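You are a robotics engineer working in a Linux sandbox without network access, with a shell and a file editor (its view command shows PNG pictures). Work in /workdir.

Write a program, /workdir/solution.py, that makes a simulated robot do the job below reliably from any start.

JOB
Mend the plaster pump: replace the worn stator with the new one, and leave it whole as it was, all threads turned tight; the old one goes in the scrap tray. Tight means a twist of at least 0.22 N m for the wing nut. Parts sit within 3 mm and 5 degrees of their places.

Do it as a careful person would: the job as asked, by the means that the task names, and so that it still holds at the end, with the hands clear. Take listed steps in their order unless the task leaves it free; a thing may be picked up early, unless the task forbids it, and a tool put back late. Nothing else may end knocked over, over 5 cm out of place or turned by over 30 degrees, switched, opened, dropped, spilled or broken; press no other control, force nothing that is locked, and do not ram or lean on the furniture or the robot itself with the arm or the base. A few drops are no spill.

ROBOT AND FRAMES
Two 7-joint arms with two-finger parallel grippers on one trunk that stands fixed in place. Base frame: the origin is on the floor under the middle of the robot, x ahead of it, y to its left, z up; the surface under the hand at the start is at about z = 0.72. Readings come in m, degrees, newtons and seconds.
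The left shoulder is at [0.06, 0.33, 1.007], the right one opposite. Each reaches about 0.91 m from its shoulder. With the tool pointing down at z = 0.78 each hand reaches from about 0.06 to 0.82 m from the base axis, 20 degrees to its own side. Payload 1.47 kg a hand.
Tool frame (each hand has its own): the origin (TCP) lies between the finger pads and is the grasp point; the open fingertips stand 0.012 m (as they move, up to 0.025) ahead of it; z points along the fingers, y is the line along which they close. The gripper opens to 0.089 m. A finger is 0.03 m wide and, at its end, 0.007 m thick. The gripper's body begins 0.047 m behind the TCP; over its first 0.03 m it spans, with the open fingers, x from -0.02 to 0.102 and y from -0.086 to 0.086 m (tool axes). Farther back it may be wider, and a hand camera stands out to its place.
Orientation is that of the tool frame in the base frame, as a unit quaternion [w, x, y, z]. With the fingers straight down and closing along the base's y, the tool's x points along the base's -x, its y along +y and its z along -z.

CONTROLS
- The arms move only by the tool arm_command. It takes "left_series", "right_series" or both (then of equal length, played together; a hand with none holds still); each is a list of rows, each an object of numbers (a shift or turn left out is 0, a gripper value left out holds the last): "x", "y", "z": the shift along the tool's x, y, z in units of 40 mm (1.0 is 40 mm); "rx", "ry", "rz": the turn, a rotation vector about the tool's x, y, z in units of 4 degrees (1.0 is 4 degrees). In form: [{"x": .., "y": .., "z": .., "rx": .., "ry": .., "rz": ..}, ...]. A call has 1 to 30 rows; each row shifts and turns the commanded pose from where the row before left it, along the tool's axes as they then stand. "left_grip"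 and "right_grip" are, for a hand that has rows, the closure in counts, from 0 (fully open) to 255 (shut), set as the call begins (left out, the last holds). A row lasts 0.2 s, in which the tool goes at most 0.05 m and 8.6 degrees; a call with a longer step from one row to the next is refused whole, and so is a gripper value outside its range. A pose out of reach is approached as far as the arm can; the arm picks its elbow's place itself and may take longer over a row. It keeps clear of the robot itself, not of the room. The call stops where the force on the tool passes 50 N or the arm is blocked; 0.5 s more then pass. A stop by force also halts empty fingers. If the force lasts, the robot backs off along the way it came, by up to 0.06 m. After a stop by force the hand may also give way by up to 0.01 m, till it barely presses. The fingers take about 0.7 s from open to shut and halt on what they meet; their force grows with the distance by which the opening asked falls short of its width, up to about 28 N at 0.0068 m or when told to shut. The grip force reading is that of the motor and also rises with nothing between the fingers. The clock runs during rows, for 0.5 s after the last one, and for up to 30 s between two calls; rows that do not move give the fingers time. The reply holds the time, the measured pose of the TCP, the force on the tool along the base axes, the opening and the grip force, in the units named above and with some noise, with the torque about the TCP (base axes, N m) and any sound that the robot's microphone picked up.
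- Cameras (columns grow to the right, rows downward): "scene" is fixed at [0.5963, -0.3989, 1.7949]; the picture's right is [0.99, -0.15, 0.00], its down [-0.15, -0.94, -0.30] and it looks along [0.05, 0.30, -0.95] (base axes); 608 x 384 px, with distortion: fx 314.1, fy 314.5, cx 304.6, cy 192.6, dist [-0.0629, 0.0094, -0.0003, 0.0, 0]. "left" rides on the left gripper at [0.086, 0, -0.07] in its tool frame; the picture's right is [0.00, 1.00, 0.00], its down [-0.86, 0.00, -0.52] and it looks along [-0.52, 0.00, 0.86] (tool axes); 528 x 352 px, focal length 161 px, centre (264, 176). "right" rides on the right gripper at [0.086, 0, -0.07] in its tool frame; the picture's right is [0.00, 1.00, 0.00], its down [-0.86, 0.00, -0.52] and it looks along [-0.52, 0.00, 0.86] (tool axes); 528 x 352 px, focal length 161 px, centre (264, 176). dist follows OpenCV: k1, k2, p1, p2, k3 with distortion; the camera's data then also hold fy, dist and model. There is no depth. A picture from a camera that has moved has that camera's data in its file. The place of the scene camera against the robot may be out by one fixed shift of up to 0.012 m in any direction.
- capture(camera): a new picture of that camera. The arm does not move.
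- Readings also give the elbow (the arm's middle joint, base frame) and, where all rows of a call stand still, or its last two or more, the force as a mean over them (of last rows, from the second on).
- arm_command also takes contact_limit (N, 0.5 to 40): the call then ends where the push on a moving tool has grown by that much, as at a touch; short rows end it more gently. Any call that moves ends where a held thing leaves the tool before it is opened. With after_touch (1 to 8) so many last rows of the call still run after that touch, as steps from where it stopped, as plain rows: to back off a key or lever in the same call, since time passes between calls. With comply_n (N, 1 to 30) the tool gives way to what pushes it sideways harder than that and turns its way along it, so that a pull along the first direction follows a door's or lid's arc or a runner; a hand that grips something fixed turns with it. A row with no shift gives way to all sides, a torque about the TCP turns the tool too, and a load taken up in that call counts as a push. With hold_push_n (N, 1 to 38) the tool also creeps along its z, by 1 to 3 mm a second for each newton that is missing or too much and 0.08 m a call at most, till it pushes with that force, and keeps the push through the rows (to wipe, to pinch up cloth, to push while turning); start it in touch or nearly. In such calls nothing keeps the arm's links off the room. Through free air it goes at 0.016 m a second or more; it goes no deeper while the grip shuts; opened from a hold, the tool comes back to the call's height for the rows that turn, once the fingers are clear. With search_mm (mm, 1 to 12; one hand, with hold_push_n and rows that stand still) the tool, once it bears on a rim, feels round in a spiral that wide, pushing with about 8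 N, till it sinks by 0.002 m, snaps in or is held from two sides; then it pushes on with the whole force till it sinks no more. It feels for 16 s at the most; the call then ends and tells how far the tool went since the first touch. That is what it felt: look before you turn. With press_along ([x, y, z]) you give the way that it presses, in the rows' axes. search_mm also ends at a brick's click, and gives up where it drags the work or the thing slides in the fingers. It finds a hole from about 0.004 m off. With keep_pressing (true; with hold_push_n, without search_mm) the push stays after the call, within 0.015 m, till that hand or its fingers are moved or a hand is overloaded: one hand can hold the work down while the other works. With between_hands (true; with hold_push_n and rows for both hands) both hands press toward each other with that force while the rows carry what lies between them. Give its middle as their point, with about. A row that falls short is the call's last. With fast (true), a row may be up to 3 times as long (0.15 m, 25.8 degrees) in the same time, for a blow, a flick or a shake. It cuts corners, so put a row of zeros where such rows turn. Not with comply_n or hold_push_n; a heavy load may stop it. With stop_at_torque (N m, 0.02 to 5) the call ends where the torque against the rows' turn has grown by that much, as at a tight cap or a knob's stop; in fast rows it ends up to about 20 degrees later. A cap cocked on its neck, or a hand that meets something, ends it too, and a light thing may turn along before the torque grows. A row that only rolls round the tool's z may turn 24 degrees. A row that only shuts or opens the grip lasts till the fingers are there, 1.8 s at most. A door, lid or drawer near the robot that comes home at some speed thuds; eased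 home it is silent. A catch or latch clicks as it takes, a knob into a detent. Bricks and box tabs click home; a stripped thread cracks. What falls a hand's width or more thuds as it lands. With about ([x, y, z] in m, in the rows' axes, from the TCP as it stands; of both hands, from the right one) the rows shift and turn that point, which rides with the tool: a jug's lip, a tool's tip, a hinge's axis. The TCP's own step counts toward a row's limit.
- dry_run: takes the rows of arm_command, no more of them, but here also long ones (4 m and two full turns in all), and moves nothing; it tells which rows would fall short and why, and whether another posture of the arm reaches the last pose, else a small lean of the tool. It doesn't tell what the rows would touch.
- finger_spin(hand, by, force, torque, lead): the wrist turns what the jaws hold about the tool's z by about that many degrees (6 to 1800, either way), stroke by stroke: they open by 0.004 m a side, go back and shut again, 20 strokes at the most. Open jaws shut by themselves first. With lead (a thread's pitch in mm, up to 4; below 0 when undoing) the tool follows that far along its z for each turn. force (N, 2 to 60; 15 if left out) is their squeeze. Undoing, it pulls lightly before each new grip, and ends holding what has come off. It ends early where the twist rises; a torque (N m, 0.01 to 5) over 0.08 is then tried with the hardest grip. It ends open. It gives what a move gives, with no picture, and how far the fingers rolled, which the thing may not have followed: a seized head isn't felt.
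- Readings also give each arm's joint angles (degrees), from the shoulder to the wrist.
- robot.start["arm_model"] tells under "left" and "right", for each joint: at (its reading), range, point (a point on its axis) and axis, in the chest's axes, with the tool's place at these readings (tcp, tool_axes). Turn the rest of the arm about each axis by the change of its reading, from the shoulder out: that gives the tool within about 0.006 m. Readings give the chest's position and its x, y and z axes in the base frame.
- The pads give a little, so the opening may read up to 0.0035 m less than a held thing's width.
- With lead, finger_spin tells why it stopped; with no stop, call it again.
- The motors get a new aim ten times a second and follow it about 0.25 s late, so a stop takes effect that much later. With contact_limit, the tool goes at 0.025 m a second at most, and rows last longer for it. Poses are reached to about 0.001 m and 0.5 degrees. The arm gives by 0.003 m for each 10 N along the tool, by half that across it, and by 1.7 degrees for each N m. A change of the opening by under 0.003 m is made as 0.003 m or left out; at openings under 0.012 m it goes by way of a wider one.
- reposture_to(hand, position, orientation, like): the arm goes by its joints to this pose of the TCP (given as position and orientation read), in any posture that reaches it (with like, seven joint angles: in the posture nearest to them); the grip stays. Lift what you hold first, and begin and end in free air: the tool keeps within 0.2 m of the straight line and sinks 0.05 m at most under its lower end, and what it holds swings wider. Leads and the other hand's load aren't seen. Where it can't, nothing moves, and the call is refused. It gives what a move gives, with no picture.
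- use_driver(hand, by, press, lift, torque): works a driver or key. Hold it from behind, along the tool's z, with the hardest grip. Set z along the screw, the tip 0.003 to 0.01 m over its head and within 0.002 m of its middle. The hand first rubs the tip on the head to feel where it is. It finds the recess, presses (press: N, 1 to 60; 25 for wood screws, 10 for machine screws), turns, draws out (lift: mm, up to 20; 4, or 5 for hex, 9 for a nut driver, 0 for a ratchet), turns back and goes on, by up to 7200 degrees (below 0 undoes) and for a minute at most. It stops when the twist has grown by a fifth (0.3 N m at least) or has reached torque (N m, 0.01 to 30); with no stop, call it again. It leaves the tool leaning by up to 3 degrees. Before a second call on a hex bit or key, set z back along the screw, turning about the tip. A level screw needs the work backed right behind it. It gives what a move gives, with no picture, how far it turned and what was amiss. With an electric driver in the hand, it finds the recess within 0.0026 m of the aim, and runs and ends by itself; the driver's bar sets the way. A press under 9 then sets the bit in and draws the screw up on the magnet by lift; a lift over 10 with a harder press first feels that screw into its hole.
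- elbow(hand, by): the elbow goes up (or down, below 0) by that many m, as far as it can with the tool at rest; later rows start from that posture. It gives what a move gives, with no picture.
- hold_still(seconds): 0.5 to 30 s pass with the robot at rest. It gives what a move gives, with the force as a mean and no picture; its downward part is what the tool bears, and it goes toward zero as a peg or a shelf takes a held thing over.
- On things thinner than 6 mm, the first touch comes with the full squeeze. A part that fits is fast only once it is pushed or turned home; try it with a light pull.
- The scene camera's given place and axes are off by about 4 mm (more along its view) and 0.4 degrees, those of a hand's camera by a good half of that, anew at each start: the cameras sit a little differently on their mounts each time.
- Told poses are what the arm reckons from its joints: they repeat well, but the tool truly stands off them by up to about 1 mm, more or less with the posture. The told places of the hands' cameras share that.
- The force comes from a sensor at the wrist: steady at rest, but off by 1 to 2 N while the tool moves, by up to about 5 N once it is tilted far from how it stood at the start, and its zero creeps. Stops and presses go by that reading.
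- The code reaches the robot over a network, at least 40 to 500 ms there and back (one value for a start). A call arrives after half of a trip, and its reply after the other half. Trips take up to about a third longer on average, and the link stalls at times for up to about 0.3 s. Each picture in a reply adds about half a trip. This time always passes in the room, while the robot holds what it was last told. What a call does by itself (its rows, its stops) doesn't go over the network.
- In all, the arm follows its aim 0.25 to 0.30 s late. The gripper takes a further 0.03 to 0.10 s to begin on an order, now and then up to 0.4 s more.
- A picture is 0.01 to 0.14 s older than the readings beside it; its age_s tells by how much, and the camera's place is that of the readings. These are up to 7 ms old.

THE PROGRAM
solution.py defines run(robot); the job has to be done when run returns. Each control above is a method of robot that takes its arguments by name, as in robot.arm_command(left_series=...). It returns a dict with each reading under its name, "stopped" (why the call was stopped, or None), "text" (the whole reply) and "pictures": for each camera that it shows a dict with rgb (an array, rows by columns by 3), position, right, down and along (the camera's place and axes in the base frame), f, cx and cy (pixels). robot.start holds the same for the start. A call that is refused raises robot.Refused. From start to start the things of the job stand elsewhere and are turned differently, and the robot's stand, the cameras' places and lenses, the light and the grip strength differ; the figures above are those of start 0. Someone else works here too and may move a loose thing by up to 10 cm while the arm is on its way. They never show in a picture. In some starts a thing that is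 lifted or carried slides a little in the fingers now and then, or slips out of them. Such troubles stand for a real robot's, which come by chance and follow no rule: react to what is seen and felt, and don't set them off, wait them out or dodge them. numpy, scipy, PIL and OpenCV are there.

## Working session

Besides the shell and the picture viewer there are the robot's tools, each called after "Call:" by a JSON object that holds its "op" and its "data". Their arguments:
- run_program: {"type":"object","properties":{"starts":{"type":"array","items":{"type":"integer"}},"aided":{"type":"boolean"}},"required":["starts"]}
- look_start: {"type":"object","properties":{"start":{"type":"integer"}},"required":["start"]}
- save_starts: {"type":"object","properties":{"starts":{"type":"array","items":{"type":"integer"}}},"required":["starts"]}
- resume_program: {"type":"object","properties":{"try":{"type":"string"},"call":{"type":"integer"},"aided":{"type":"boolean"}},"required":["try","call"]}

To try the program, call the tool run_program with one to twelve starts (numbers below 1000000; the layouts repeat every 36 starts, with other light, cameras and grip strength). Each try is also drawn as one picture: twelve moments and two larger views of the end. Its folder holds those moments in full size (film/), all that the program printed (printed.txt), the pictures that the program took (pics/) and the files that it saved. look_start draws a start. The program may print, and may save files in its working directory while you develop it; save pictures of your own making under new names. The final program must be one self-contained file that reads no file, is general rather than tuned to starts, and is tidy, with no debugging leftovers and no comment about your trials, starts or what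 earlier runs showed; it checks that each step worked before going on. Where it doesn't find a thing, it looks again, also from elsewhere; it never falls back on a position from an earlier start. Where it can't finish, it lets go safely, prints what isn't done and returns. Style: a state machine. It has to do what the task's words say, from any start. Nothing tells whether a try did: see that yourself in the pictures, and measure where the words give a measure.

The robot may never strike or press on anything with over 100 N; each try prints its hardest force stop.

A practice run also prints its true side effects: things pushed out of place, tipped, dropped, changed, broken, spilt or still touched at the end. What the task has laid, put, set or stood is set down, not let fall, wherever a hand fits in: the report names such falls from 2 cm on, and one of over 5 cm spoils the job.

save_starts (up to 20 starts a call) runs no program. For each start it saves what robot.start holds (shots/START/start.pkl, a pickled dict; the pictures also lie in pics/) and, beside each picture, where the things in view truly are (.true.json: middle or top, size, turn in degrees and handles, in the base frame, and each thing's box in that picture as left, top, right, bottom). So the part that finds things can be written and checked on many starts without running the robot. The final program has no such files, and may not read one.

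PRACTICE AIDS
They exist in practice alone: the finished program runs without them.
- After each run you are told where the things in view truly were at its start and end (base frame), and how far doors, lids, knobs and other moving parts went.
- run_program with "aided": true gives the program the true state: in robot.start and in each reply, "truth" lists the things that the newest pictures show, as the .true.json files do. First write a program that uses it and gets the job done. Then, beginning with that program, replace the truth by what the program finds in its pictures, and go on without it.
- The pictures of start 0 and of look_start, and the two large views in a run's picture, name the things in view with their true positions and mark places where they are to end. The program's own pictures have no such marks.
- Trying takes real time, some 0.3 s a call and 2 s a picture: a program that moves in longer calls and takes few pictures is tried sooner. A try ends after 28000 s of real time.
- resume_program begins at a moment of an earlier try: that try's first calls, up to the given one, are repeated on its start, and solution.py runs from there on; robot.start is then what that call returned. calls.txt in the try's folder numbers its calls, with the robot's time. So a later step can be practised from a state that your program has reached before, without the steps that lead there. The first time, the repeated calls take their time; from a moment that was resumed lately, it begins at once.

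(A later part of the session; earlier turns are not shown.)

```bash
cd /workdir; cat src/d_find.py src/e_parts.py
```

```text
# ---------------------------------------------------------------- finding things

class Grid:
    """A square of level cells about a point, for laying pictures over each other."""

    def __init__(self, centre, reach, cell=0.004):
        self.cell = cell
        line = np.arange(-round(reach / cell), round(reach / cell) + 1) * cell
        self.xy = np.stack(np.meshgrid(centre[0] + line, centre[1] + line, indexing='ij'), -1)

    def layers(self, views, colour, z):
        """For each view, which cells at height z show this colour class, and which it sees at all."""
        points = np.dstack([self.xy, np.full(self.xy.shape[:2], z)])
        pixels = [view.project(points) for view in views]
        seen = np.array([view.sees(p) for view, p in zip(views, pixels)])
        return np.array([view.read(getattr(view, colour), p) for view, p in zip(views, pixels)]) & seen, seen

    def share(self, views, colour, z):
        shows, seen = self.layers(views, colour, z)
        return (shows.sum(0) / (seen.sum(0) + 0.2)).astype(np.float32)

    def mean(self, image, outline, hole=None, yaw=0.0):
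        """The image's mean within an outline (less a hole) set down on each cell."""
        half = int(np.linalg.norm(outline, axis=1).max() / self.cell) + 1
        kernel = np.zeros((2 * half + 1,) * 2, np.float32)
        for polygon, value in ((outline, 1), (hole, 0)):
            if polygon is not None:
                cells = polygon @ turn('z', yaw)[:2, :2].T / self.cell + half
                cv2.fillConvexPoly(kernel, np.rint(cells[:, ::-1]).astype(np.int32), value)
        return cv2.filter2D(image, -1, kernel / kernel.sum(), borderType=cv2.BORDER_CONSTANT)

    def peaks(self, score, count, floor, spacing):
        """Up to `count` (score, cell index) of the best places that lie apart."""
        score, found = score.copy(), []
        while len(found) < count and score.max() > floor:
            index = np.unravel_index(score.argmax(), score.shape)
            found.append((float(score[index]), index))
            score[np.linalg.norm(self.xy - self.xy[index], axis=-1) < spacing] = -np.inf
        return found

    def index(self, points):
        cells = np.rint((np.asarray(points)[..., :2] - self.xy[0, 0]) / self.cell).astype(int)
        cells = np.clip(cells, 0, len(self.xy) - 1)
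        return cells[..., 0], cells[..., 1]


def pump_candidates(views):
    """Rough poses of the pump, likeliest first: a grey plate over a slate one, with bench all round."""
    grid = Grid((0.6, 0.0), 0.75, 0.006)
    base, plate = rectangle(0.19, 0.11), rectangle(0.146, PLATE_WIDTH)
    low = grid.share(views, 'grey', BENCH + 0.008) + grid.share(views, 'slate', BENCH + 0.008)
    high = grid.share(views, 'grey', NUT_SEAT)
    bare = grid.layers(views, 'wood', BENCH)[0].any(0).astype(np.float32)
    yaws = np.arange(-90, 90, 7.5)
    scores = np.array([(grid.mean(low, base, yaw=yaw) + grid.mean(high, plate, yaw=yaw))
                       * grid.mean(bare, rectangle(0.25, 0.17), base, yaw) ** 2 for yaw in yaws])
    scores *= abs(grid.xy[..., 0] - 0.6) < 0.35
    return [Pose.upright(grid.xy[index], BENCH, yaws[scores[:, index[0], index[1]].argmax()])
            for _, index in grid.peaks(scores.max(0), 3, 0.4, 0.1)]


def fit_pump(views, guess, mount):
    """The pump's pose from hand pictures at several headings, or None; fits the camera's seat too."""
    poses = [Pose.upright(guess.p, BENCH, guess.yaw + change) for change in range(-24, 25, 3)]
    pose = sweep(PUMP, poses, views, 0.036, 0.004, blur=2.0)[0][1]
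    pose, matched = refine(PUMP, pose, views, mount=mount, reaches=(7, 6, 5, 4, 3, 2.5, 2, 1.5, 1.5))
    return pose if matched > 0.7 else None


def find_tray(views, near, reach):
    """The red tray's pose, or None; part of it may be out of sight."""
    grid = Grid(near, reach + 0.12)
    red, seen = grid.layers(views, 'red', BENCH + 0.025)
    votes = ((2.0 * red - seen).sum(0) / (seen.sum(0) + 0.2)).astype(np.float32)
    outline, yaws = rectangle(0.15, 0.16), np.arange(0, 180, 6)
    inside = np.array([grid.mean(votes, outline, yaw=yaw) for yaw in yaws])
    scores = inside - 0.7 * np.array([grid.mean(votes, outline * 1.3, outline, yaw) for yaw in yaws])
    scores[inside < 0.3] = 0
    for _, index in grid.peaks(scores.max(0), 1, 0.5, 0.1):
        return Pose.upright(grid.xy[index], BENCH, yaws[scores[:, index[0], index[1]].argmax()])
    return None


def resting(shape, rotation):
    """The shape, so turned, lying on the plane z = 0 with its middle over the origin."""
    corners = shape.corners @ rotation.T
    middle = rotation @ (shape.corners.max(0) + shape.corners.min(0)) / 2
    return Pose((-middle[0], -middle[1], -corners[:, 2].min()), rotation)


def patches(colour, outline, heights, normal=None):
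    """Points on a face (or, without a normal, on a round wall) that should show this colour."""
    points = np.array([(x, y, z) for x, y in outline for z in heights])
    return colour, points, points * (1, 1, 0) if normal is None else np.tile(normal, (len(points), 1))


def towering(prisms, level):
    return [prism for prism in prisms if prism.corners[:, 2].max() > level + 0.012]


class Kind:
    """What a loose part looks like and the ways it can lie: (rotation, yaw period) each."""

    def __init__(self, shape, colours, girth, rests, paint, least):
        self.shape, self.colours, self.girth, self.paint, self.least = shape, colours, girth, paint, least
        self.rests = [(resting(shape, rotation), period) for rotation, period in rests]
        self.middle = (shape.corners.max(0) + shape.corners.min(0)) / 2

    def painted(self, pose, views, hiders):
        """The smallest share, over its colours, of the visible patches that show that colour."""
        shares = [1.0]
        for colour, points, normals in self.paint:
            hits = []
            for view in views:
                eye = pose.inverse()(view.camera.p)
                sight = eye - points
                facing = (sight * normals).sum(1) / np.linalg.norm(sight, axis=1) / np.linalg.norm(normals, axis=1)
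                keep = (facing > 0.25) & view.sees(view.project(pose(points)))
                for prism in self.shape.prisms:
                    keep &= ~prism.blocks(points, eye)
                for prism in hiders:
                    keep &= ~prism.blocks(pose(points), view.camera.p)
                hits += list(view.read(getattr(view, colour), view.project(pose(points[keep]))))
            if len(hits) > 3:
                shares.append(np.mean(hits))
        return min(shares)

    def settle(self, poses, views, reach, hiders, freedoms=LEVEL, axes=np.eye(3), blur=1.5):
        """The best (quality, pose) near these poses, or None if none is good enough."""
        step = min(0.003, self.girth / 6)
        fits = []
        for _, pose in sweep(self.shape, poses, views, reach, step, hiders, blur, axes)[:3]:
            pose, matched = refine(self.shape, pose, views, freedoms, hiders, axes=axes,
                                   reaches=np.arange(2 * blur, 1.4, -0.5))
            score = sweep(self.shape, [pose], views, 0, step, hiders, blur=0.7)[0][0]
            painted = self.painted(pose, views, hiders) if matched > 0.6 and score > self.least else 0
            if painted > 0.7:
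                fits.append((matched ** 2 * score * painted, pose))
        return max(fits, key=lambda fit: fit[0], default=None)

    def confirm(self, views, expected, hiders=()):
        """The part's exact pose if it lies about as expected, else None."""
        poses = [expected.turned(expected(self.middle), UP, yaw) for yaw in (0, -8, 8)]
        fit = self.settle(poses, views, 0.012, hiders)
        return fit and fit[1]

    def held(self, view, tool, expected):
        """The part's pose between the fingers, where it can slide and swing but not much else."""
        axes = tool.R[:, [2, 0, 1]]
        poses = [expected.turned(tool.p, axes[:, 2], swing) for swing in range(-30, 31, 5)]
        fit = self.settle(poses, [view], 0.024, (), (0, 1, 2, 5), axes, 2.5)
        return fit and fit[1]

    def spots(self, views, near, reach, level, hiders, odds=lambda points: 1.0):
        """Places on a level where the part's colours show, weighed by the odds of its lying there."""
        grid = Grid(near, reach, min(0.004, self.girth / 4))
        height = level + min(self.middle[2], 0.03)
        views = [view.mask(towering(hiders, level), 1) for view in views]
        shows = sum(weight * grid.share(views, colour, height) for colour, weight in self.colours.items())
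        evidence = (grid.mean(shows, circle(self.girth))
                    - 0.7 * grid.mean(shows, circle(4.5 * self.girth), circle(3 * self.girth))) * odds(grid.xy)
        return [at_height(grid.xy[index], level) for _, index in grid.peaks(evidence, 6, 0.05, 2.5 * self.girth)]

    def search(self, views, spots, hiders, guesses=(), odds=lambda points: 1.0):
        """The part's pose at one of these spots, however it lies, or near one of the guesses; else None."""
        fits = [self.settle([Pose.upright(spot, spot[2], yaw) * rest
                             for rest, period in self.rests for yaw in np.arange(0, period, 12)],
                            views, 1.3 * self.girth, hiders, FREE) for spot in spots]
        fits = [fit for fit in fits if fit and fit[1](self.shape.corners)[:, 2].min() > BENCH - 0.005
                and all(prism.distance(fit[1](self.shape.corners)).min() > -0.004 for prism in hiders)]
        fits += [self.settle(poses, views, self.girth, hiders, FREE) for poses in guesses]
        best = max(filter(None, fits), key=lambda fit: fit[0] * odds(fit[1](self.middle)[:2]), default=None)


class SmallKind(Kind):
    """A part too small and shiny to be told by patches of paint."""

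    def painted(self, pose, views, hiders):
        """By how much its colours show more within its outline than round about."""
        prisms, contrasts = self.shape.placed(pose), []
        for view in views:
            shows = sum(weight * getattr(view, colour) for colour, weight in self.colours.items())
            view = view.mask(towering(hiders, pose.p[2]), 1)
            clear = [view.mask(prisms, margin).usable > 0 for margin in (0, 2, 8)]
            inside, around = (view.usable > 0) & ~clear[0], clear[1] & ~clear[2]
            if inside.sum() > 20 and around.sum() > 40:
                contrasts.append(shows[inside].mean() - 1.5 * shows[around].mean())
        return 2 * sum(contrasts) / (len(contrasts) + 0.3)


STATOR_RESTS = [(np.eye(3), 1), (turn('y', 90), 180)]
STATOR_ENDS = [patches('dull', circle(0.016, corners=8), [STATOR_H], UP),
               patches('dull', circle(0.016, corners=8), [0], -UP)]
NEW_STATOR = Kind(STATOR, {'orange': 1.0, 'black': 0.4}, 0.022, STATOR_RESTS,
                  STATOR_ENDS + [patches('orange', circle(STATOR_R, corners=12), (0.02, 0.05, 0.08))], 0.5)
WORN_STATOR = Kind(STATOR, {'grey': 1.0, 'black': 1.0}, 0.022, STATOR_RESTS, STATOR_ENDS, 0.4)
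OUTLET_FLANGE = Kind(FLANGE, {'grey': 1.0}, 0.028, [(np.eye(3), 180)],
                     [patches('grey', np.r_[rectangle(0.13, 0.045), rectangle(0.07, 0.045)], [PLATE_TOP], UP)],
                     0.42)
WING_NUT = SmallKind(NUT, {'brass': 1.0, 'speck': 0.3}, 0.009, [(np.eye(3), 180), (turn('x', 121), 360)], [], 0.18)


# ---------------------------------------------------------------- the parts and how to take them

Grasp = namedtuple('Grasp', 'tool width bonus')
FLIP = Pose(UP * STATOR_H, turn('x', 180))      # a stator is the same either way up


def off_floor(tool, width, floor):
    """The tool pose, raised if need be so that the fingertips clear the floor."""
    tips = tool([(x, y, fingertip(width)) for x in (-0.015, 0.015) for y in (-width / 2, width / 2)])
    return tool.lifted(max(0.0, floor + 0.0015 - tips[:, 2].min()))


class Part:
    """A loose part: where it is and how it is held."""

    leans = ()                      # tilts about its x from which it falls upright

    def __init__(self, name, kind, seat, place='pump'):
        self.name, self.kind, self.seat = name, kind, seat
        self.place = place          # 'pump', 'bench', 'tray', 'hand' or 'astray'
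        self.pose = seat            # where it is, or was last
        self.in_hand = None         # its pose in the tool's frame
        self.not_at = []            # where it seemed to be, but was not seen from nearer by
        self.scrap = False

    @property
    def stands(self):
        return self.pose.R[2, 2] > math.cos(math.radians(8))

    def floor(self, pose):
        return max(BENCH, pose(self.kind.shape.corners)[:, 2].min())

    def hold(self, tool):
        self.in_hand, self.place, self.not_at = tool.inverse() * self.pose, 'hand', []


class Nut(Part):
    GRIP = 0.038                    # TCP over the underside, with the fingertips just above the hub
    leans = (27, -27)

    def __init__(self, seat):
        super().__init__('wing nut', WING_NUT, seat)
        self.turned = 0.0           # degrees up from its seat
        self.tight = False

    def grasps(self, pose):
        """By the wings' faces if it stands; else by the hub or the wing tips, leaning so as to right it."""
        upright = pose.R[2, 2] > 0.95
        grasps = [Grasp(tool_pose(pose(UP * self.GRIP), pose.yaw + heading), WING_THICKNESS, 0.02)
                  for heading in (0, 180) if upright]
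        if self.place == 'pump':
            return grasps
        for heading, width, height in ((0, 0.02, 0.007), (90, 0.039, 0.0155), (180, 0.02, 0.007), (270, 0.039, 0.0155)):
            for pitch in (-30, -15, 0, 20, 40):
                tool = tool_pose(pose(UP * height), pose.yaw + heading, pitch)
                tool = tool * Pose((0.009 * np.sign(pitch), 0, 0.005 - fingertip(width)))
                rights = not upright and pitch == -30 and width > 0.03 and tool.R[:2, 0] @ pose.R[:2, 2] > 0
                grasps.append(Grasp(off_floor(tool, width, self.floor(pose)), width, 0.03 * rights))
        return grasps


class Flange(Part):
    GRIP = 0.023

    def grasps(self, pose):
        """By the plate's long edges."""
        return [Grasp(off_floor(pose * tool_pose(UP * self.GRIP, heading, pitch), PLATE_WIDTH, self.floor(pose)),
                      PLATE_WIDTH, 0.01 * (pitch == 0)) for heading in (0, 180) for pitch in (0, -15, 15, 30)]


class Stator(Part):
    GRIP = 0.085

    def grasps(self, pose):
        """By its top if it stands; else by its middle, or by an end, leaning so as to right it."""
        width = 2 * STATOR_R
        if pose.lean < 30:
            return [Grasp(pose * tool_pose(UP * self.GRIP, heading, pitch), width, 0.0)
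                    for pitch in (0, 15, 30, 45) for heading in range(0, 360, 15)]
        ways = [(0.05, 0, pitch, 0.0) for pitch in (-20, 0, 20, 40)]
        if not self.scrap:
            ways += [(0.078, 0, -30, 0.03), (0.078, 180, 50, 0.025)]
        return [Grasp(off_floor(tool_pose(end(UP * height), bearing(end.R[:, 2]) + heading, pitch), width,
                                self.floor(pose)), width, bonus)
                for end in (pose, pose * FLIP) for height, heading, pitch, bonus in ways]

    def hold(self, tool):
        self.pose = min(self.pose, self.pose * FLIP, key=lambda pose: np.linalg.norm(pose(UP * STATOR_H) - tool.p))
        super().hold(tool)
```

```bash
cd /workdir; cat src/f_arm.py src/g_room.py src/h_site.py
```

```text
# ---------------------------------------------------------------- the arm

OPEN, NARROW, SHUT = 0, 110, 255        # jaw counts; NARROW clears a nut's wings and the spout beside it
FULL_OPENING, NARROW_OPENING = 0.0888, 0.051


class Trouble(Exception):
    """A step went wrong; the machine lets go, looks again and retries."""


def heading_of(pose):
    return bearing(pose.R[:, 1]) + 90


class Arm:
    """One arm, moved by absolute poses of its tool."""

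    def __init__(self, robot, hand):
        self.robot, self.hand = robot, hand
        self.side = 1 if hand == 'left' else -1
        self.shoulder = np.array([0.06, 0.33 * self.side, 1.007])
        self.mount = np.zeros(6)        # correction of the camera's seat
        self.carried = None             # the opening with which the jaws took their load
        self._read(robot.start)
        self.aim = self.pose

    def _read(self, reply):
        w, x, y, z = reply[f'{self.hand}_orientation']
        self.pose = Pose(reply[f'{self.hand}_position'], Rotation.from_quat([x, y, z, w]).as_matrix())
        self.force = np.array(reply[f'{self.hand}_ft_force'])
        self.twist = reply[f'{self.hand}_torque'][2]
        self.opening = reply[f'{self.hand}_opening']
        self.stopped = reply.get('stopped')

    def look(self):
        picture = self.robot.capture(camera=self.hand)['pictures'][self.hand]
        return View(picture, self.opening + (0.012 if self.carried else 0), self.mount)

    def azimuth(self, point):
        return bearing(np.asarray(point) - self.shoulder)

    def roll_of(self, pose):
        """How far the wrist is rolled from the middle of its range."""
        return wrap(heading_of(pose) - self.azimuth(pose.p))

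    def reaches(self, pose):
        wrist = pose.p - 0.247 * pose.R[:, 2] - self.shoulder
        along = wrist @ pose.R[:, 2]
        across = math.sqrt(max(wrist @ wrist - along ** 2, 0))
        roll = abs(self.roll_of(pose))
        return (math.hypot(along, across - 0.076) < 0.642 and apart(wrist, (0, 0)) > 0.18 and pose.R[2, 2] < -0.35
                and (roll < 145 - pose.lean / 2 if pose.lean < 56 else 55 < roll < 105))

    def path(self, start, end, step=0.045, degrees=8.0):
        """Poses along the straight way, the wrist rolling through the middle of its range."""
        headings = [self.azimuth(pose.p) + self.roll_of(pose) for pose in (start, end)]
        tilts = [Rotation.from_matrix(tool_pose(UP, heading).R.T @ pose.R).as_rotvec()
                 for heading, pose in zip(headings, (start, end))]
        angle = abs(headings[1] - headings[0]) + math.degrees(np.linalg.norm(tilts[1] - tilts[0]))
        count = math.ceil(max(np.linalg.norm(end.p - start.p) / step, angle / degrees, 1))
        return [tool_pose(start.p + t * (end.p - start.p), headings[0] + t * (headings[1] - headings[0]))
                * Pose((0, 0, 0), from_rotvec(tilts[0] + t * (tilts[1] - tilts[0])))
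                for t in np.arange(1, count + 1) / count]

    def _command(self, rows, grip, options):
        options = {f'{self.hand}_series': rows, **options}
        if grip is not None:
            options[f'{self.hand}_grip'] = grip
        self._read(self.robot.arm_command(**options))

    def follow(self, poses, grip=None, **options):
        """Go through these poses, a row each. True if a stop asked for in `options` ended the way."""
        for first in range(0, len(poses), 30):
            rows, start = [], self.aim
            for pose in poses[first:first + 30]:
                change = self.aim.inverse() * pose
                shift = np.round(change.p, 4)
                angles = np.round(Rotation.from_matrix(change.R).as_rotvec(degrees=True), 1)
                self.aim = self.aim * Pose(shift, from_rotvec(np.radians(angles)))
                rows.append(dict(zip(('x', 'y', 'z', 'rx', 'ry', 'rz'), np.r_[shift / 0.04, angles / 4].tolist())))
            self._command(rows, grip, options)
            if self.stopped:
                self.aim = Pose(self.pose.p, start.R) if np.allclose(start.R, self.aim.R, atol=0.01) else self.pose
            if self.lost_hold:
                raise Trouble('the part slipped out of the fingers')
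            if self.stopped and not options:
                raise Trouble(f'the arm was stopped ({self.stopped})')
            if self.stopped:
                return True
        return False

    def move(self, goal, step=0.045, grip=None, **options):
        return self.follow(self.path(self.aim, goal, step), grip, **options)

    def align(self, goal):
        """Move to a pose in free air, then take out what the readings show to be left."""
        self.move(goal, 0.02)
        error = self.pose.inverse() * goal
        if np.linalg.norm(error.p) > 0.0004 or np.trace(error.R) < 3 - math.radians(0.25) ** 2:
            self.aim = self.pose
            self.move(goal, 0.02)
        if np.linalg.norm(self.pose.p - goal.p) > 0.004:
            raise Trouble('the arm does not get there')

    def feel(self, rise, limit=4.0, step=0.003):
        """Go straight up or down, slowly; True if something was met on the way."""
        return self.move(self.aim.lifted(rise), step, contact_limit=limit)

    def wiggle_in(self, push, reach_mm):
        """Press down and feel round until the held part sinks onto its pin."""
        self.follow([self.aim] * 3, hold_push_n=push, search_mm=reach_mm, press_along=(-self.aim.R[2]).tolist())
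        self.aim = Pose(self.pose.p, self.aim.R)

    def roll(self, degrees, rise=0.0, grip=None, per_row=22.5, axis=None, **options):
        """Set the jaws, then turn about the vertical, anticlockwise from above, through the TCP or `axis`."""
        count = max(1, math.ceil(abs(degrees) / per_row))
        axis = self.aim.p if axis is None else axis
        poses = [self.aim.turned(axis, UP, t * degrees).lifted(t * rise) for t in np.arange(1, count + 1) / count]
        return self.follow([self.aim] * (0 if grip is None else 3) + poses, grip, **options)

    def jaws(self, grip):
        self.carried = None
        self.follow([self.aim] * 2, grip)

    def take(self, width):
        self.jaws(SHUT)
        if abs(self.opening - width) > 0.35 * width:
            raise Trouble('the fingers did not close on the part')
        self.carried = self.opening

    def release(self):
        self.jaws(NARROW if self.opening < 0.043 else OPEN)

    @property
    def lost_hold(self):
        return bool(self.carried) and self.opening < 0.5 * self.carried

    def home(self, point):
        """Go to a point high in free air, in the posture that leaves the wrist most room."""
        azimuth = self.azimuth(point)
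        goal = tool_pose(point, azimuth)
        x, y, z, w = Rotation.from_matrix(goal.R).as_quat().tolist()
        self._read(self.robot.reposture_to(hand=self.hand, position=goal.p.tolist(), orientation=[w, x, y, z],
                                           like=[-self.side * azimuth, 20, 0, 90, 0, 70, 0]))
        self.aim = self.pose

    def stow(self):
        """Draw the hand back, clear of the bench and of the other arm."""
        if self.aim.p[2] < 1.05:
            self.move(Pose(at_height(self.aim.p + 0.25 * (self.shoulder - self.aim.p), 1.08), self.aim.R))
        self.home(np.array([0.3, 0.36 * self.side, 1.2]))


# ---------------------------------------------------------------- room to move

def hand_points(opening):
    """Points on the fingers and on the rest of the hand, in the tool's frame."""
    half, tip = opening / 2, fingertip(opening)
    fingers = [(x, side * y, z) for side in (-1, 1) for x in (-0.015, 0, 0.015)
               for y, z in ((half, tip), (half + 0.007, tip), (half + 0.012, 0), (half + 0.03, -0.025))]
    palm = [(x, y, -0.047) for x in np.linspace(-0.02, 0.102, 9) for y in np.linspace(-0.086, 0.086, 9)]
    wrist = [(x, y, z) for radius, z in ((0.05, -0.08), (0.055, -0.12), (0.06, -0.17), (0.075, -0.22), (0.075, -0.28))
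             for x, y in circle(radius, corners=10)]
    return np.array(fingers), np.array(palm + wrist + [(0.11, y, -0.09) for y in (-0.04, 0, 0.04)])


def body_points(shape):
    """The shape's corners, thinned out, with points between them."""
    corners = shape.corners[::max(1, len(shape.corners) // 60)]
    return np.r_[corners, shape.points[::max(1, len(shape.points) // 60)]]


class Bench:
    """Where the bench is bare. Whatever else stands on it is taken to be as tall as it is wide."""

    def __init__(self, views, centre, known):
        self.grid = Grid(centre, 0.55, 0.005)
        wood, seen = self.grid.layers([view.mask(known) for view in views], 'wood', BENCH)
        covered = np.zeros(wood.shape[1:], np.uint8)
        for prism in known:
            cells = np.array(self.grid.index(prism.corners)).T[:, ::-1]
            cv2.fillConvexPoly(covered, cv2.convexHull(cells.astype(np.int32)), 1)
        covered = ndimage.binary_dilation(covered, iterations=5)
        covered |= ndimage.binary_dilation(covered, iterations=6) & ~seen.any(0)
        self.free = self._margins(wood.any(0) | covered, centre)
        self.firm = self._margins((wood.sum(0) > 0.5 * seen.sum(0)) | covered, centre)

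    def _margins(self, bare, centre):
        """Each cell's distance from the rim of the bare patch about the centre; below 0 outside."""
        bare = ndimage.binary_opening(ndimage.binary_closing(bare), iterations=2)
        labels = ndimage.label(bare)[0]
        bare = labels == labels[self.grid.index(centre)]
        return (ndimage.distance_transform_edt(bare) - ndimage.distance_transform_edt(~bare)) * self.grid.cell

    def footing(self, points):
        return self.firm[self.grid.index(points)]

    def room(self, points, prisms):
        """For each set of points (last axis but one), the least distance to what stands on the bench."""
        height = points[..., 2] - BENCH
        room = np.maximum(self.free[self.grid.index(points)] + np.maximum(height - 0.05, 0) / 3, height - 0.27)
        for prism in prisms:
            near = np.all((points > prism.corners.min(0) - 0.04) & (points < prism.corners.max(0) + 0.04), -1)
            room[near] = np.minimum(room[near], prism.distance(points[near]))
        return np.minimum(room.min(-1), 0.04)


# ---------------------------------------------------------------- handling

class Site:
    """The bench with the pump and its parts, and the arm's ways of finding and moving them."""

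    HOVER = 0.06

    def __init__(self, arm, pump):
        self.arm, self.pump = arm, pump
        self.tray = self.bench = None
        self.nuts = [Nut(pump * Pose((x, 0, NUT_SEAT - BENCH))) for x in (-ROD_X, ROD_X)]
        self.flange = Flange('flange', OUTLET_FLANGE, pump.lifted(FLANGE_SEAT - BENCH))
        self.worn = Stator('worn stator', WORN_STATOR, pump.lifted(STATOR_SEAT - BENCH))
        self.worn.scrap = True
        self.new = Stator('new stator', NEW_STATOR, self.worn.seat, 'astray')
        self.parts = self.nuts + [self.flange, self.worn, self.new]
        self.failed = []            # tool poses that were tried in vain

    def at(self, place):
        return next((part for part in self.parts if part.place == place), None)

    def prisms(self, without=None):
        """Everything known to stand on the bench."""
        prisms = FRAME.placed(self.pump) + (TRAY.placed(self.tray) if self.tray else [])
        for part in self.parts:
            if part is not without and part.place not in ('hand', 'astray'):
                prisms += part.kind.shape.placed(part.pose)
        return prisms

    def over_flange(self, points):
        return np.all(abs((points - self.pump.p[:2]) @ self.pump.R[:2, :2]) < (0.08, 0.04), axis=-1)

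    def in_tray(self, part):
        middle = self.tray.inverse()(part.pose(part.kind.middle))
        return abs(middle[:2]).max() < 0.06 and middle[2] < 0.06

    # -- planning

    def rate(self, tools, opening, part):
        """For each tool pose, the room that the hand has on its way down to it, and a merit to choose by."""
        room, merit = np.full((2, len(tools)), -np.inf)
        usable = [i for i, tool in enumerate(tools)
                  if self.arm.reaches(tool) and self.arm.reaches(Pose(at_height(tool.p, 0.98), tool.R))]
        if usable:
            tools, prisms = [tools[i] for i in usable], self.prisms(part)
            fingers, body = (np.array([tool(points) for tool in tools]) for points in hand_points(opening))
            rooms = [self.bench.room(points + UP * height, prisms) + slack
                     for points, slack in ((fingers, 0.006), (body, 0)) for height in (0, 0.04, 0.08)]
            room[usable] = np.min(rooms + [body[..., 2].min(1) - BENCH], axis=0)
            repeats = [sum(apart(tool.p, other.p) < 0.015 and np.trace(tool.R.T @ other.R) > 2.95
                           for other in self.failed) for tool in tools]
            merit[usable] = (np.minimum(room[usable], 0.02) + 8 * np.minimum(room[usable] - 0.004, 0)
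                             - [0.0003 * tool.lean + 0.00003 * abs(self.arm.roll_of(tool)) + 0.02 * count
                                for tool, count in zip(tools, repeats)])
        return room, merit

    @staticmethod
    def opening_for(part):
        return NARROW_OPENING if isinstance(part, Nut) else FULL_OPENING

    def best_grasp(self, part, pose):
        grasps = part.grasps(pose)
        room, merit = self.rate([grasp.tool for grasp in grasps], self.opening_for(part), part)
        index = np.argmax(merit + [grasp.bonus for grasp in grasps])
        return grasps[index] if room[index] > -0.015 else None

    def rest_for(self, part):
        """How to set the held part down: upright, or nearly, if the wrist can lean that far; else as it lay."""
        for lean in () if part.scrap else (0,) + part.leans:
            tool = turn('x', lean) @ part.in_hand.R.T
            if tool[2, 2] < -0.38 and tool[2, 0] > -0.7 + 0.15 * isinstance(part, Nut):
                return resting(part.kind.shape, turn('x', lean)), True
        return resting(part.kind.shape, part.pose.R), False

    def parking(self, part, rest, upright):
        """A pose for the held part on bare bench near the pump, with room to put it down and take it again."""
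        steps = np.arange(-0.3, 0.31, 0.025)
        spots = self.pump(np.array([(x, y, 0) for x in steps for y in steps]))
        spots = [spot for spot in spots[self.bench.footing(spots) > 0.04]
                 if apart(spot, self.arm.shoulder) < 0.66 and apart(spot, self.tray.p) > 0.1]
        poses = [Pose.upright(spot, BENCH, yaw) * rest for spot in spots for yaw in range(0, 360, 30)]
        body = body_points(part.kind.shape)
        points = np.array([pose(body) for pose in poses])
        room, footing = self.bench.room(points, self.prisms()), self.bench.footing(points).min(1)
        keep = np.flatnonzero((room > 0.015) & (footing > 0.015))
        others = [other.pose.p for other in self.parts if other.place == 'bench']
        hand_room, merit = self.rate([poses[i] * part.in_hand.inverse() for i in keep], self.opening_for(part), part)
        merit += [0.5 * room[i] + 0.2 * min(footing[i], 0.09) - 0.08 * apart(poses[i].p, self.pump.p)
                  + 0.15 * min([0.09] + [apart(poses[i].p, other) for other in others]) for i in keep]
        for index in np.argsort(-merit)[:200]:
            pose = poses[keep[index]]
            grasp = None if upright else self.best_grasp(part, pose)
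            if hand_room[index] > 0 and (upright or part.scrap or grasp and grasp.bonus > 0):
                return pose
        raise Trouble(f'there is no room to put the {part.name} down')

    def travel(self, goal, exactly=True):
        """Up, across and down to a pose, crossing as low as leaves room."""
        arm, load, prisms = self.arm, self.at('hand'), self.prisms()
        start = arm.aim
        points = hand = np.concatenate(hand_points(arm.opening))
        if load:
            points = np.r_[hand, load.in_hand(body_points(load.kind.shape))]
        height = max(start.p[2], goal.p[2])
        short = apart(start.p, goal.p) < 0.015 and np.trace(start.R.T @ goal.R) > 2.9
        while True:
            ends = [Pose(at_height(pose.p, height), pose.R) for pose in (start, goal)]
            swept = np.array([pose(points) for pose in ends[:1] + arm.path(*ends, step=0.015)])
            if short or height > 1.1 or (swept[:, :len(hand), 2].min() > BENCH + STATOR_H + 0.015
                                         and self.bench.room(swept, prisms).min() > 0.018):
                break
            height += 0.01
        step = 0.03 if load else 0.045
        arm.follow(arm.path(start, ends[0], step) + [ends[0]] + arm.path(*ends, step) + [ends[1]]
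                   + arm.path(ends[1], goal, step))
        if exactly:
            arm.align(goal)

    # -- looking

    def scan(self, point):
        """Three views all round from over a point, or from as near to it as the arm gets."""
        arm = self.arm
        distance = apart(point, arm.shoulder)
        spot = arm.shoulder + (point - arm.shoulder) * np.clip(distance, 0.25, 0.66) / distance
        spot[2] = 0.97 if self.bench.footing(spot) > 0.03 else 1.03
        way = -1 if arm.roll_of(arm.aim) > 0 else 1
        self.travel(tool_pose(spot, arm.azimuth(spot) - 120 * way), exactly=False)
        arm.jaws(OPEN)
        views = [arm.look()]
        for _ in range(2):
            arm.roll(120 * way)
            views.append(arm.look())
        return views

    def search(self, part, views, near, reach):
        """The part's pose in these views: on the bench, on the flange, or on or over its own seat."""
        def odds(points):
            weight = np.interp(self.bench.footing(points), [-0.05, -0.04, 0.003, 0.008], [0, 0.35, 0.35, 1])
            for spot in part.not_at:
                weight = weight * np.where(np.linalg.norm(points - spot[:2], axis=-1) < 0.02, 0.5, 1)
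            return weight / (1 + (np.linalg.norm(points - near[:2], axis=-1) / 0.3) ** 2)

        kind, prisms = part.kind, self.prisms(part)
        spots = kind.spots(views, near, reach, BENCH, prisms, odds)
        seats = [part.seat]
        if isinstance(part, Nut):
            spots += kind.spots(views, self.pump.p, 0.08, NUT_SEAT, prisms, self.over_flange)[:3]
            seats = []
        guesses = [[seat.lifted(height) for height in np.arange(0, 0.031, 0.006)] for seat in seats]
        return kind.search(views, spots, prisms, guesses, odds)

    def find(self, part):
        """Look for a part from over its last place, then from all round the pump."""
        lookouts = [part.pose.p] + list(self.pump([(0, -0.2, 0), (-0.2, 0, 0), (0.2, 0, 0), (0, 0.1, 0),
                                                   (0.3, -0.25, 0), (-0.25, -0.25, 0)]))
        for point in lookouts:
            pose = self.search(part, self.scan(point), point, 0.45)
            if pose and apart(pose.p, point) > 0.13:
                part.not_at.append(pose.p)
                pose = self.search(part, self.scan(pose.p), pose.p, 0.1)
            if pose:
                part.pose = pose
                return
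        raise Trouble(f'the {part.name} is not to be found')

    def measure_load(self):
        """See how the held part sits between the fingers now; a nut is hidden by them."""
        arm, part = self.arm, self.at('hand')
        if not isinstance(part, Nut):
            pose = part.kind.held(arm.look(), arm.pose, arm.pose * part.in_hand)
            if pose:
                part.in_hand = arm.pose.inverse() * pose

    # -- moving parts

    def close_in(self, part):
        """Lower the open fingers round a part, after a last look at a loose one; gives the grasp."""
        arm, grasp = self.arm, self.best_grasp(part, part.pose)
        if not grasp:
            raise Trouble(f'the hand cannot get at the {part.name}')
        tool = grasp.tool
        self.failed.append(tool)
        self.travel(tool.lifted(self.HOVER), exactly=part.place == 'pump')
        if part.place != 'pump':
            seen = part.kind.confirm([arm.look()], part.pose, self.prisms(part))
            if not seen:
                part.place = 'astray'
                part.not_at.append(part.pose.p)
                raise Trouble(f'the {part.name} is not where it was')
            if isinstance(part, Stator) and part.pose.lean < 30:
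                seen = Pose(seen.p, part.pose.R)
            tool, part.pose = seen * part.pose.inverse() * tool, seen
            arm.align(tool.lifted(self.HOVER))
        if arm.move(tool, 0.005, NARROW if isinstance(part, Nut) else OPEN, contact_limit=5):
            if arm.pose.p[2] > tool.p[2] + 0.003:
                raise Trouble(f'the fingers met something on the way to the {part.name}')
            arm.move(arm.aim.lifted(0.002))
        self.failed.pop()
        return grasp

    def pick(self, part):
        """Take a part and raise it a little."""
        self.arm.take(self.close_in(part).width)
        part.hold(self.arm.pose)
        if part is self.flange and self.worn.place == 'pump' and apart(part.pose.p, part.seat.p) < 0.002:
            self.measure_load()
            part.seat = self.arm.pose * part.in_hand
        if self.arm.feel(0.03, 15, 0.005):
            raise Trouble(f'the {part.name} does not come free')

    def let_go(self, part, pose, place):
        """Open the fingers where the part now stands and draw the hand up."""
        self.arm.release()
        part.pose, part.place = pose, place
        self.arm.move(self.arm.aim.lifted(self.HOVER), 0.02)

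    def put_down(self, part, pose, place):
        """Carry the held part over a pose and lower it until it bears."""
        arm = self.arm
        self.failed.append(pose * part.in_hand.inverse())
        self.travel(pose.lifted(0.045) * part.in_hand.inverse(), exactly=False)
        self.measure_load()
        tool = pose * part.in_hand.inverse()
        arm.align(tool.lifted(0.025))
        if not arm.feel(-0.035, step=0.002) or arm.pose.p[2] > tool.p[2] + 0.016:
            raise Trouble(f'the {part.name} found no footing')
        self.failed.pop()
        self.let_go(part, pose, place)

    def park(self, part):
        rest, upright = self.rest_for(part)
        pose = self.parking(part, rest, upright)
        self.put_down(part, pose, 'bench' if upright else 'astray')
        if upright:
            part.pose = Pose.upright(pose.p, BENCH, pose.yaw)

    def over_seat(self, part, height):
        """Hold the part straight over its seat; False if the way it is held leaves the hand no room there."""
        yaws = range(0, 360, 15 if isinstance(part, Stator) else 180)
        seats = [part.seat * Pose((0, 0, 0), turn('z', yaw)) for yaw in yaws]
        for spare in (0.012, 0.0):
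            self.measure_load()
            tools = [seat * part.in_hand.inverse() for seat in seats]
            room, merit = self.rate(tools, FULL_OPENING, part)
            index = np.argmax(merit) if spare else index
            if room[index] < 0.002 or tools[index].lean > 35:
                return False
            self.travel(tools[index].lifted(height + spare), exactly=not spare)
        return True

    def push_home(self, part, push, reach_mm):
        """Lower the held part onto its seat, feeling round wherever it catches, and let go once it is seen home."""
        def gap():
            return (arm.pose * part.in_hand).p[2] - part.seat.p[2]

        arm = self.arm
        for attempt in range(7):
            if attempt % 2:
                arm.wiggle_in(push, reach_mm)
            else:
                arm.feel(-gap() - 0.008, push, 0.004)
            self.measure_load()
            if abs(gap()) < 0.0025:
                return self.let_go(part, part.seat, 'pump')
        raise Trouble(f'the {part.name} does not go home')

    def screw(self, nut, degrees, per_row=22.5, **options):
        """One stroke of up to half a turn, after a fresh grip if the wrist needs it. True if a stop ended it."""
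        arm = self.arm
        roll, way = arm.roll_of(arm.aim), math.copysign(1, degrees)
        arm.carried = None
        if way * roll > 45:
            arm.roll(-180 * way, grip=NARROW)
            roll -= 180 * way
        degrees = way * min(abs(degrees), 100 - way * roll)
        before = heading_of(arm.aim)
        stopped = arm.roll(degrees, PITCH * degrees / 360, SHUT, per_row, **options)
        if abs(arm.opening - WING_THICKNESS) > 0.0025:
            nut.place = 'astray'
            raise Trouble('the fingers missed the wings')
        nut.turned += degrees + wrap(heading_of(arm.aim) - before - degrees)
        nut.pose = Pose.upright(nut.seat.p, NUT_SEAT + PITCH * min(nut.turned, THREAD) / 360, heading_of(arm.aim))
        return stopped
```

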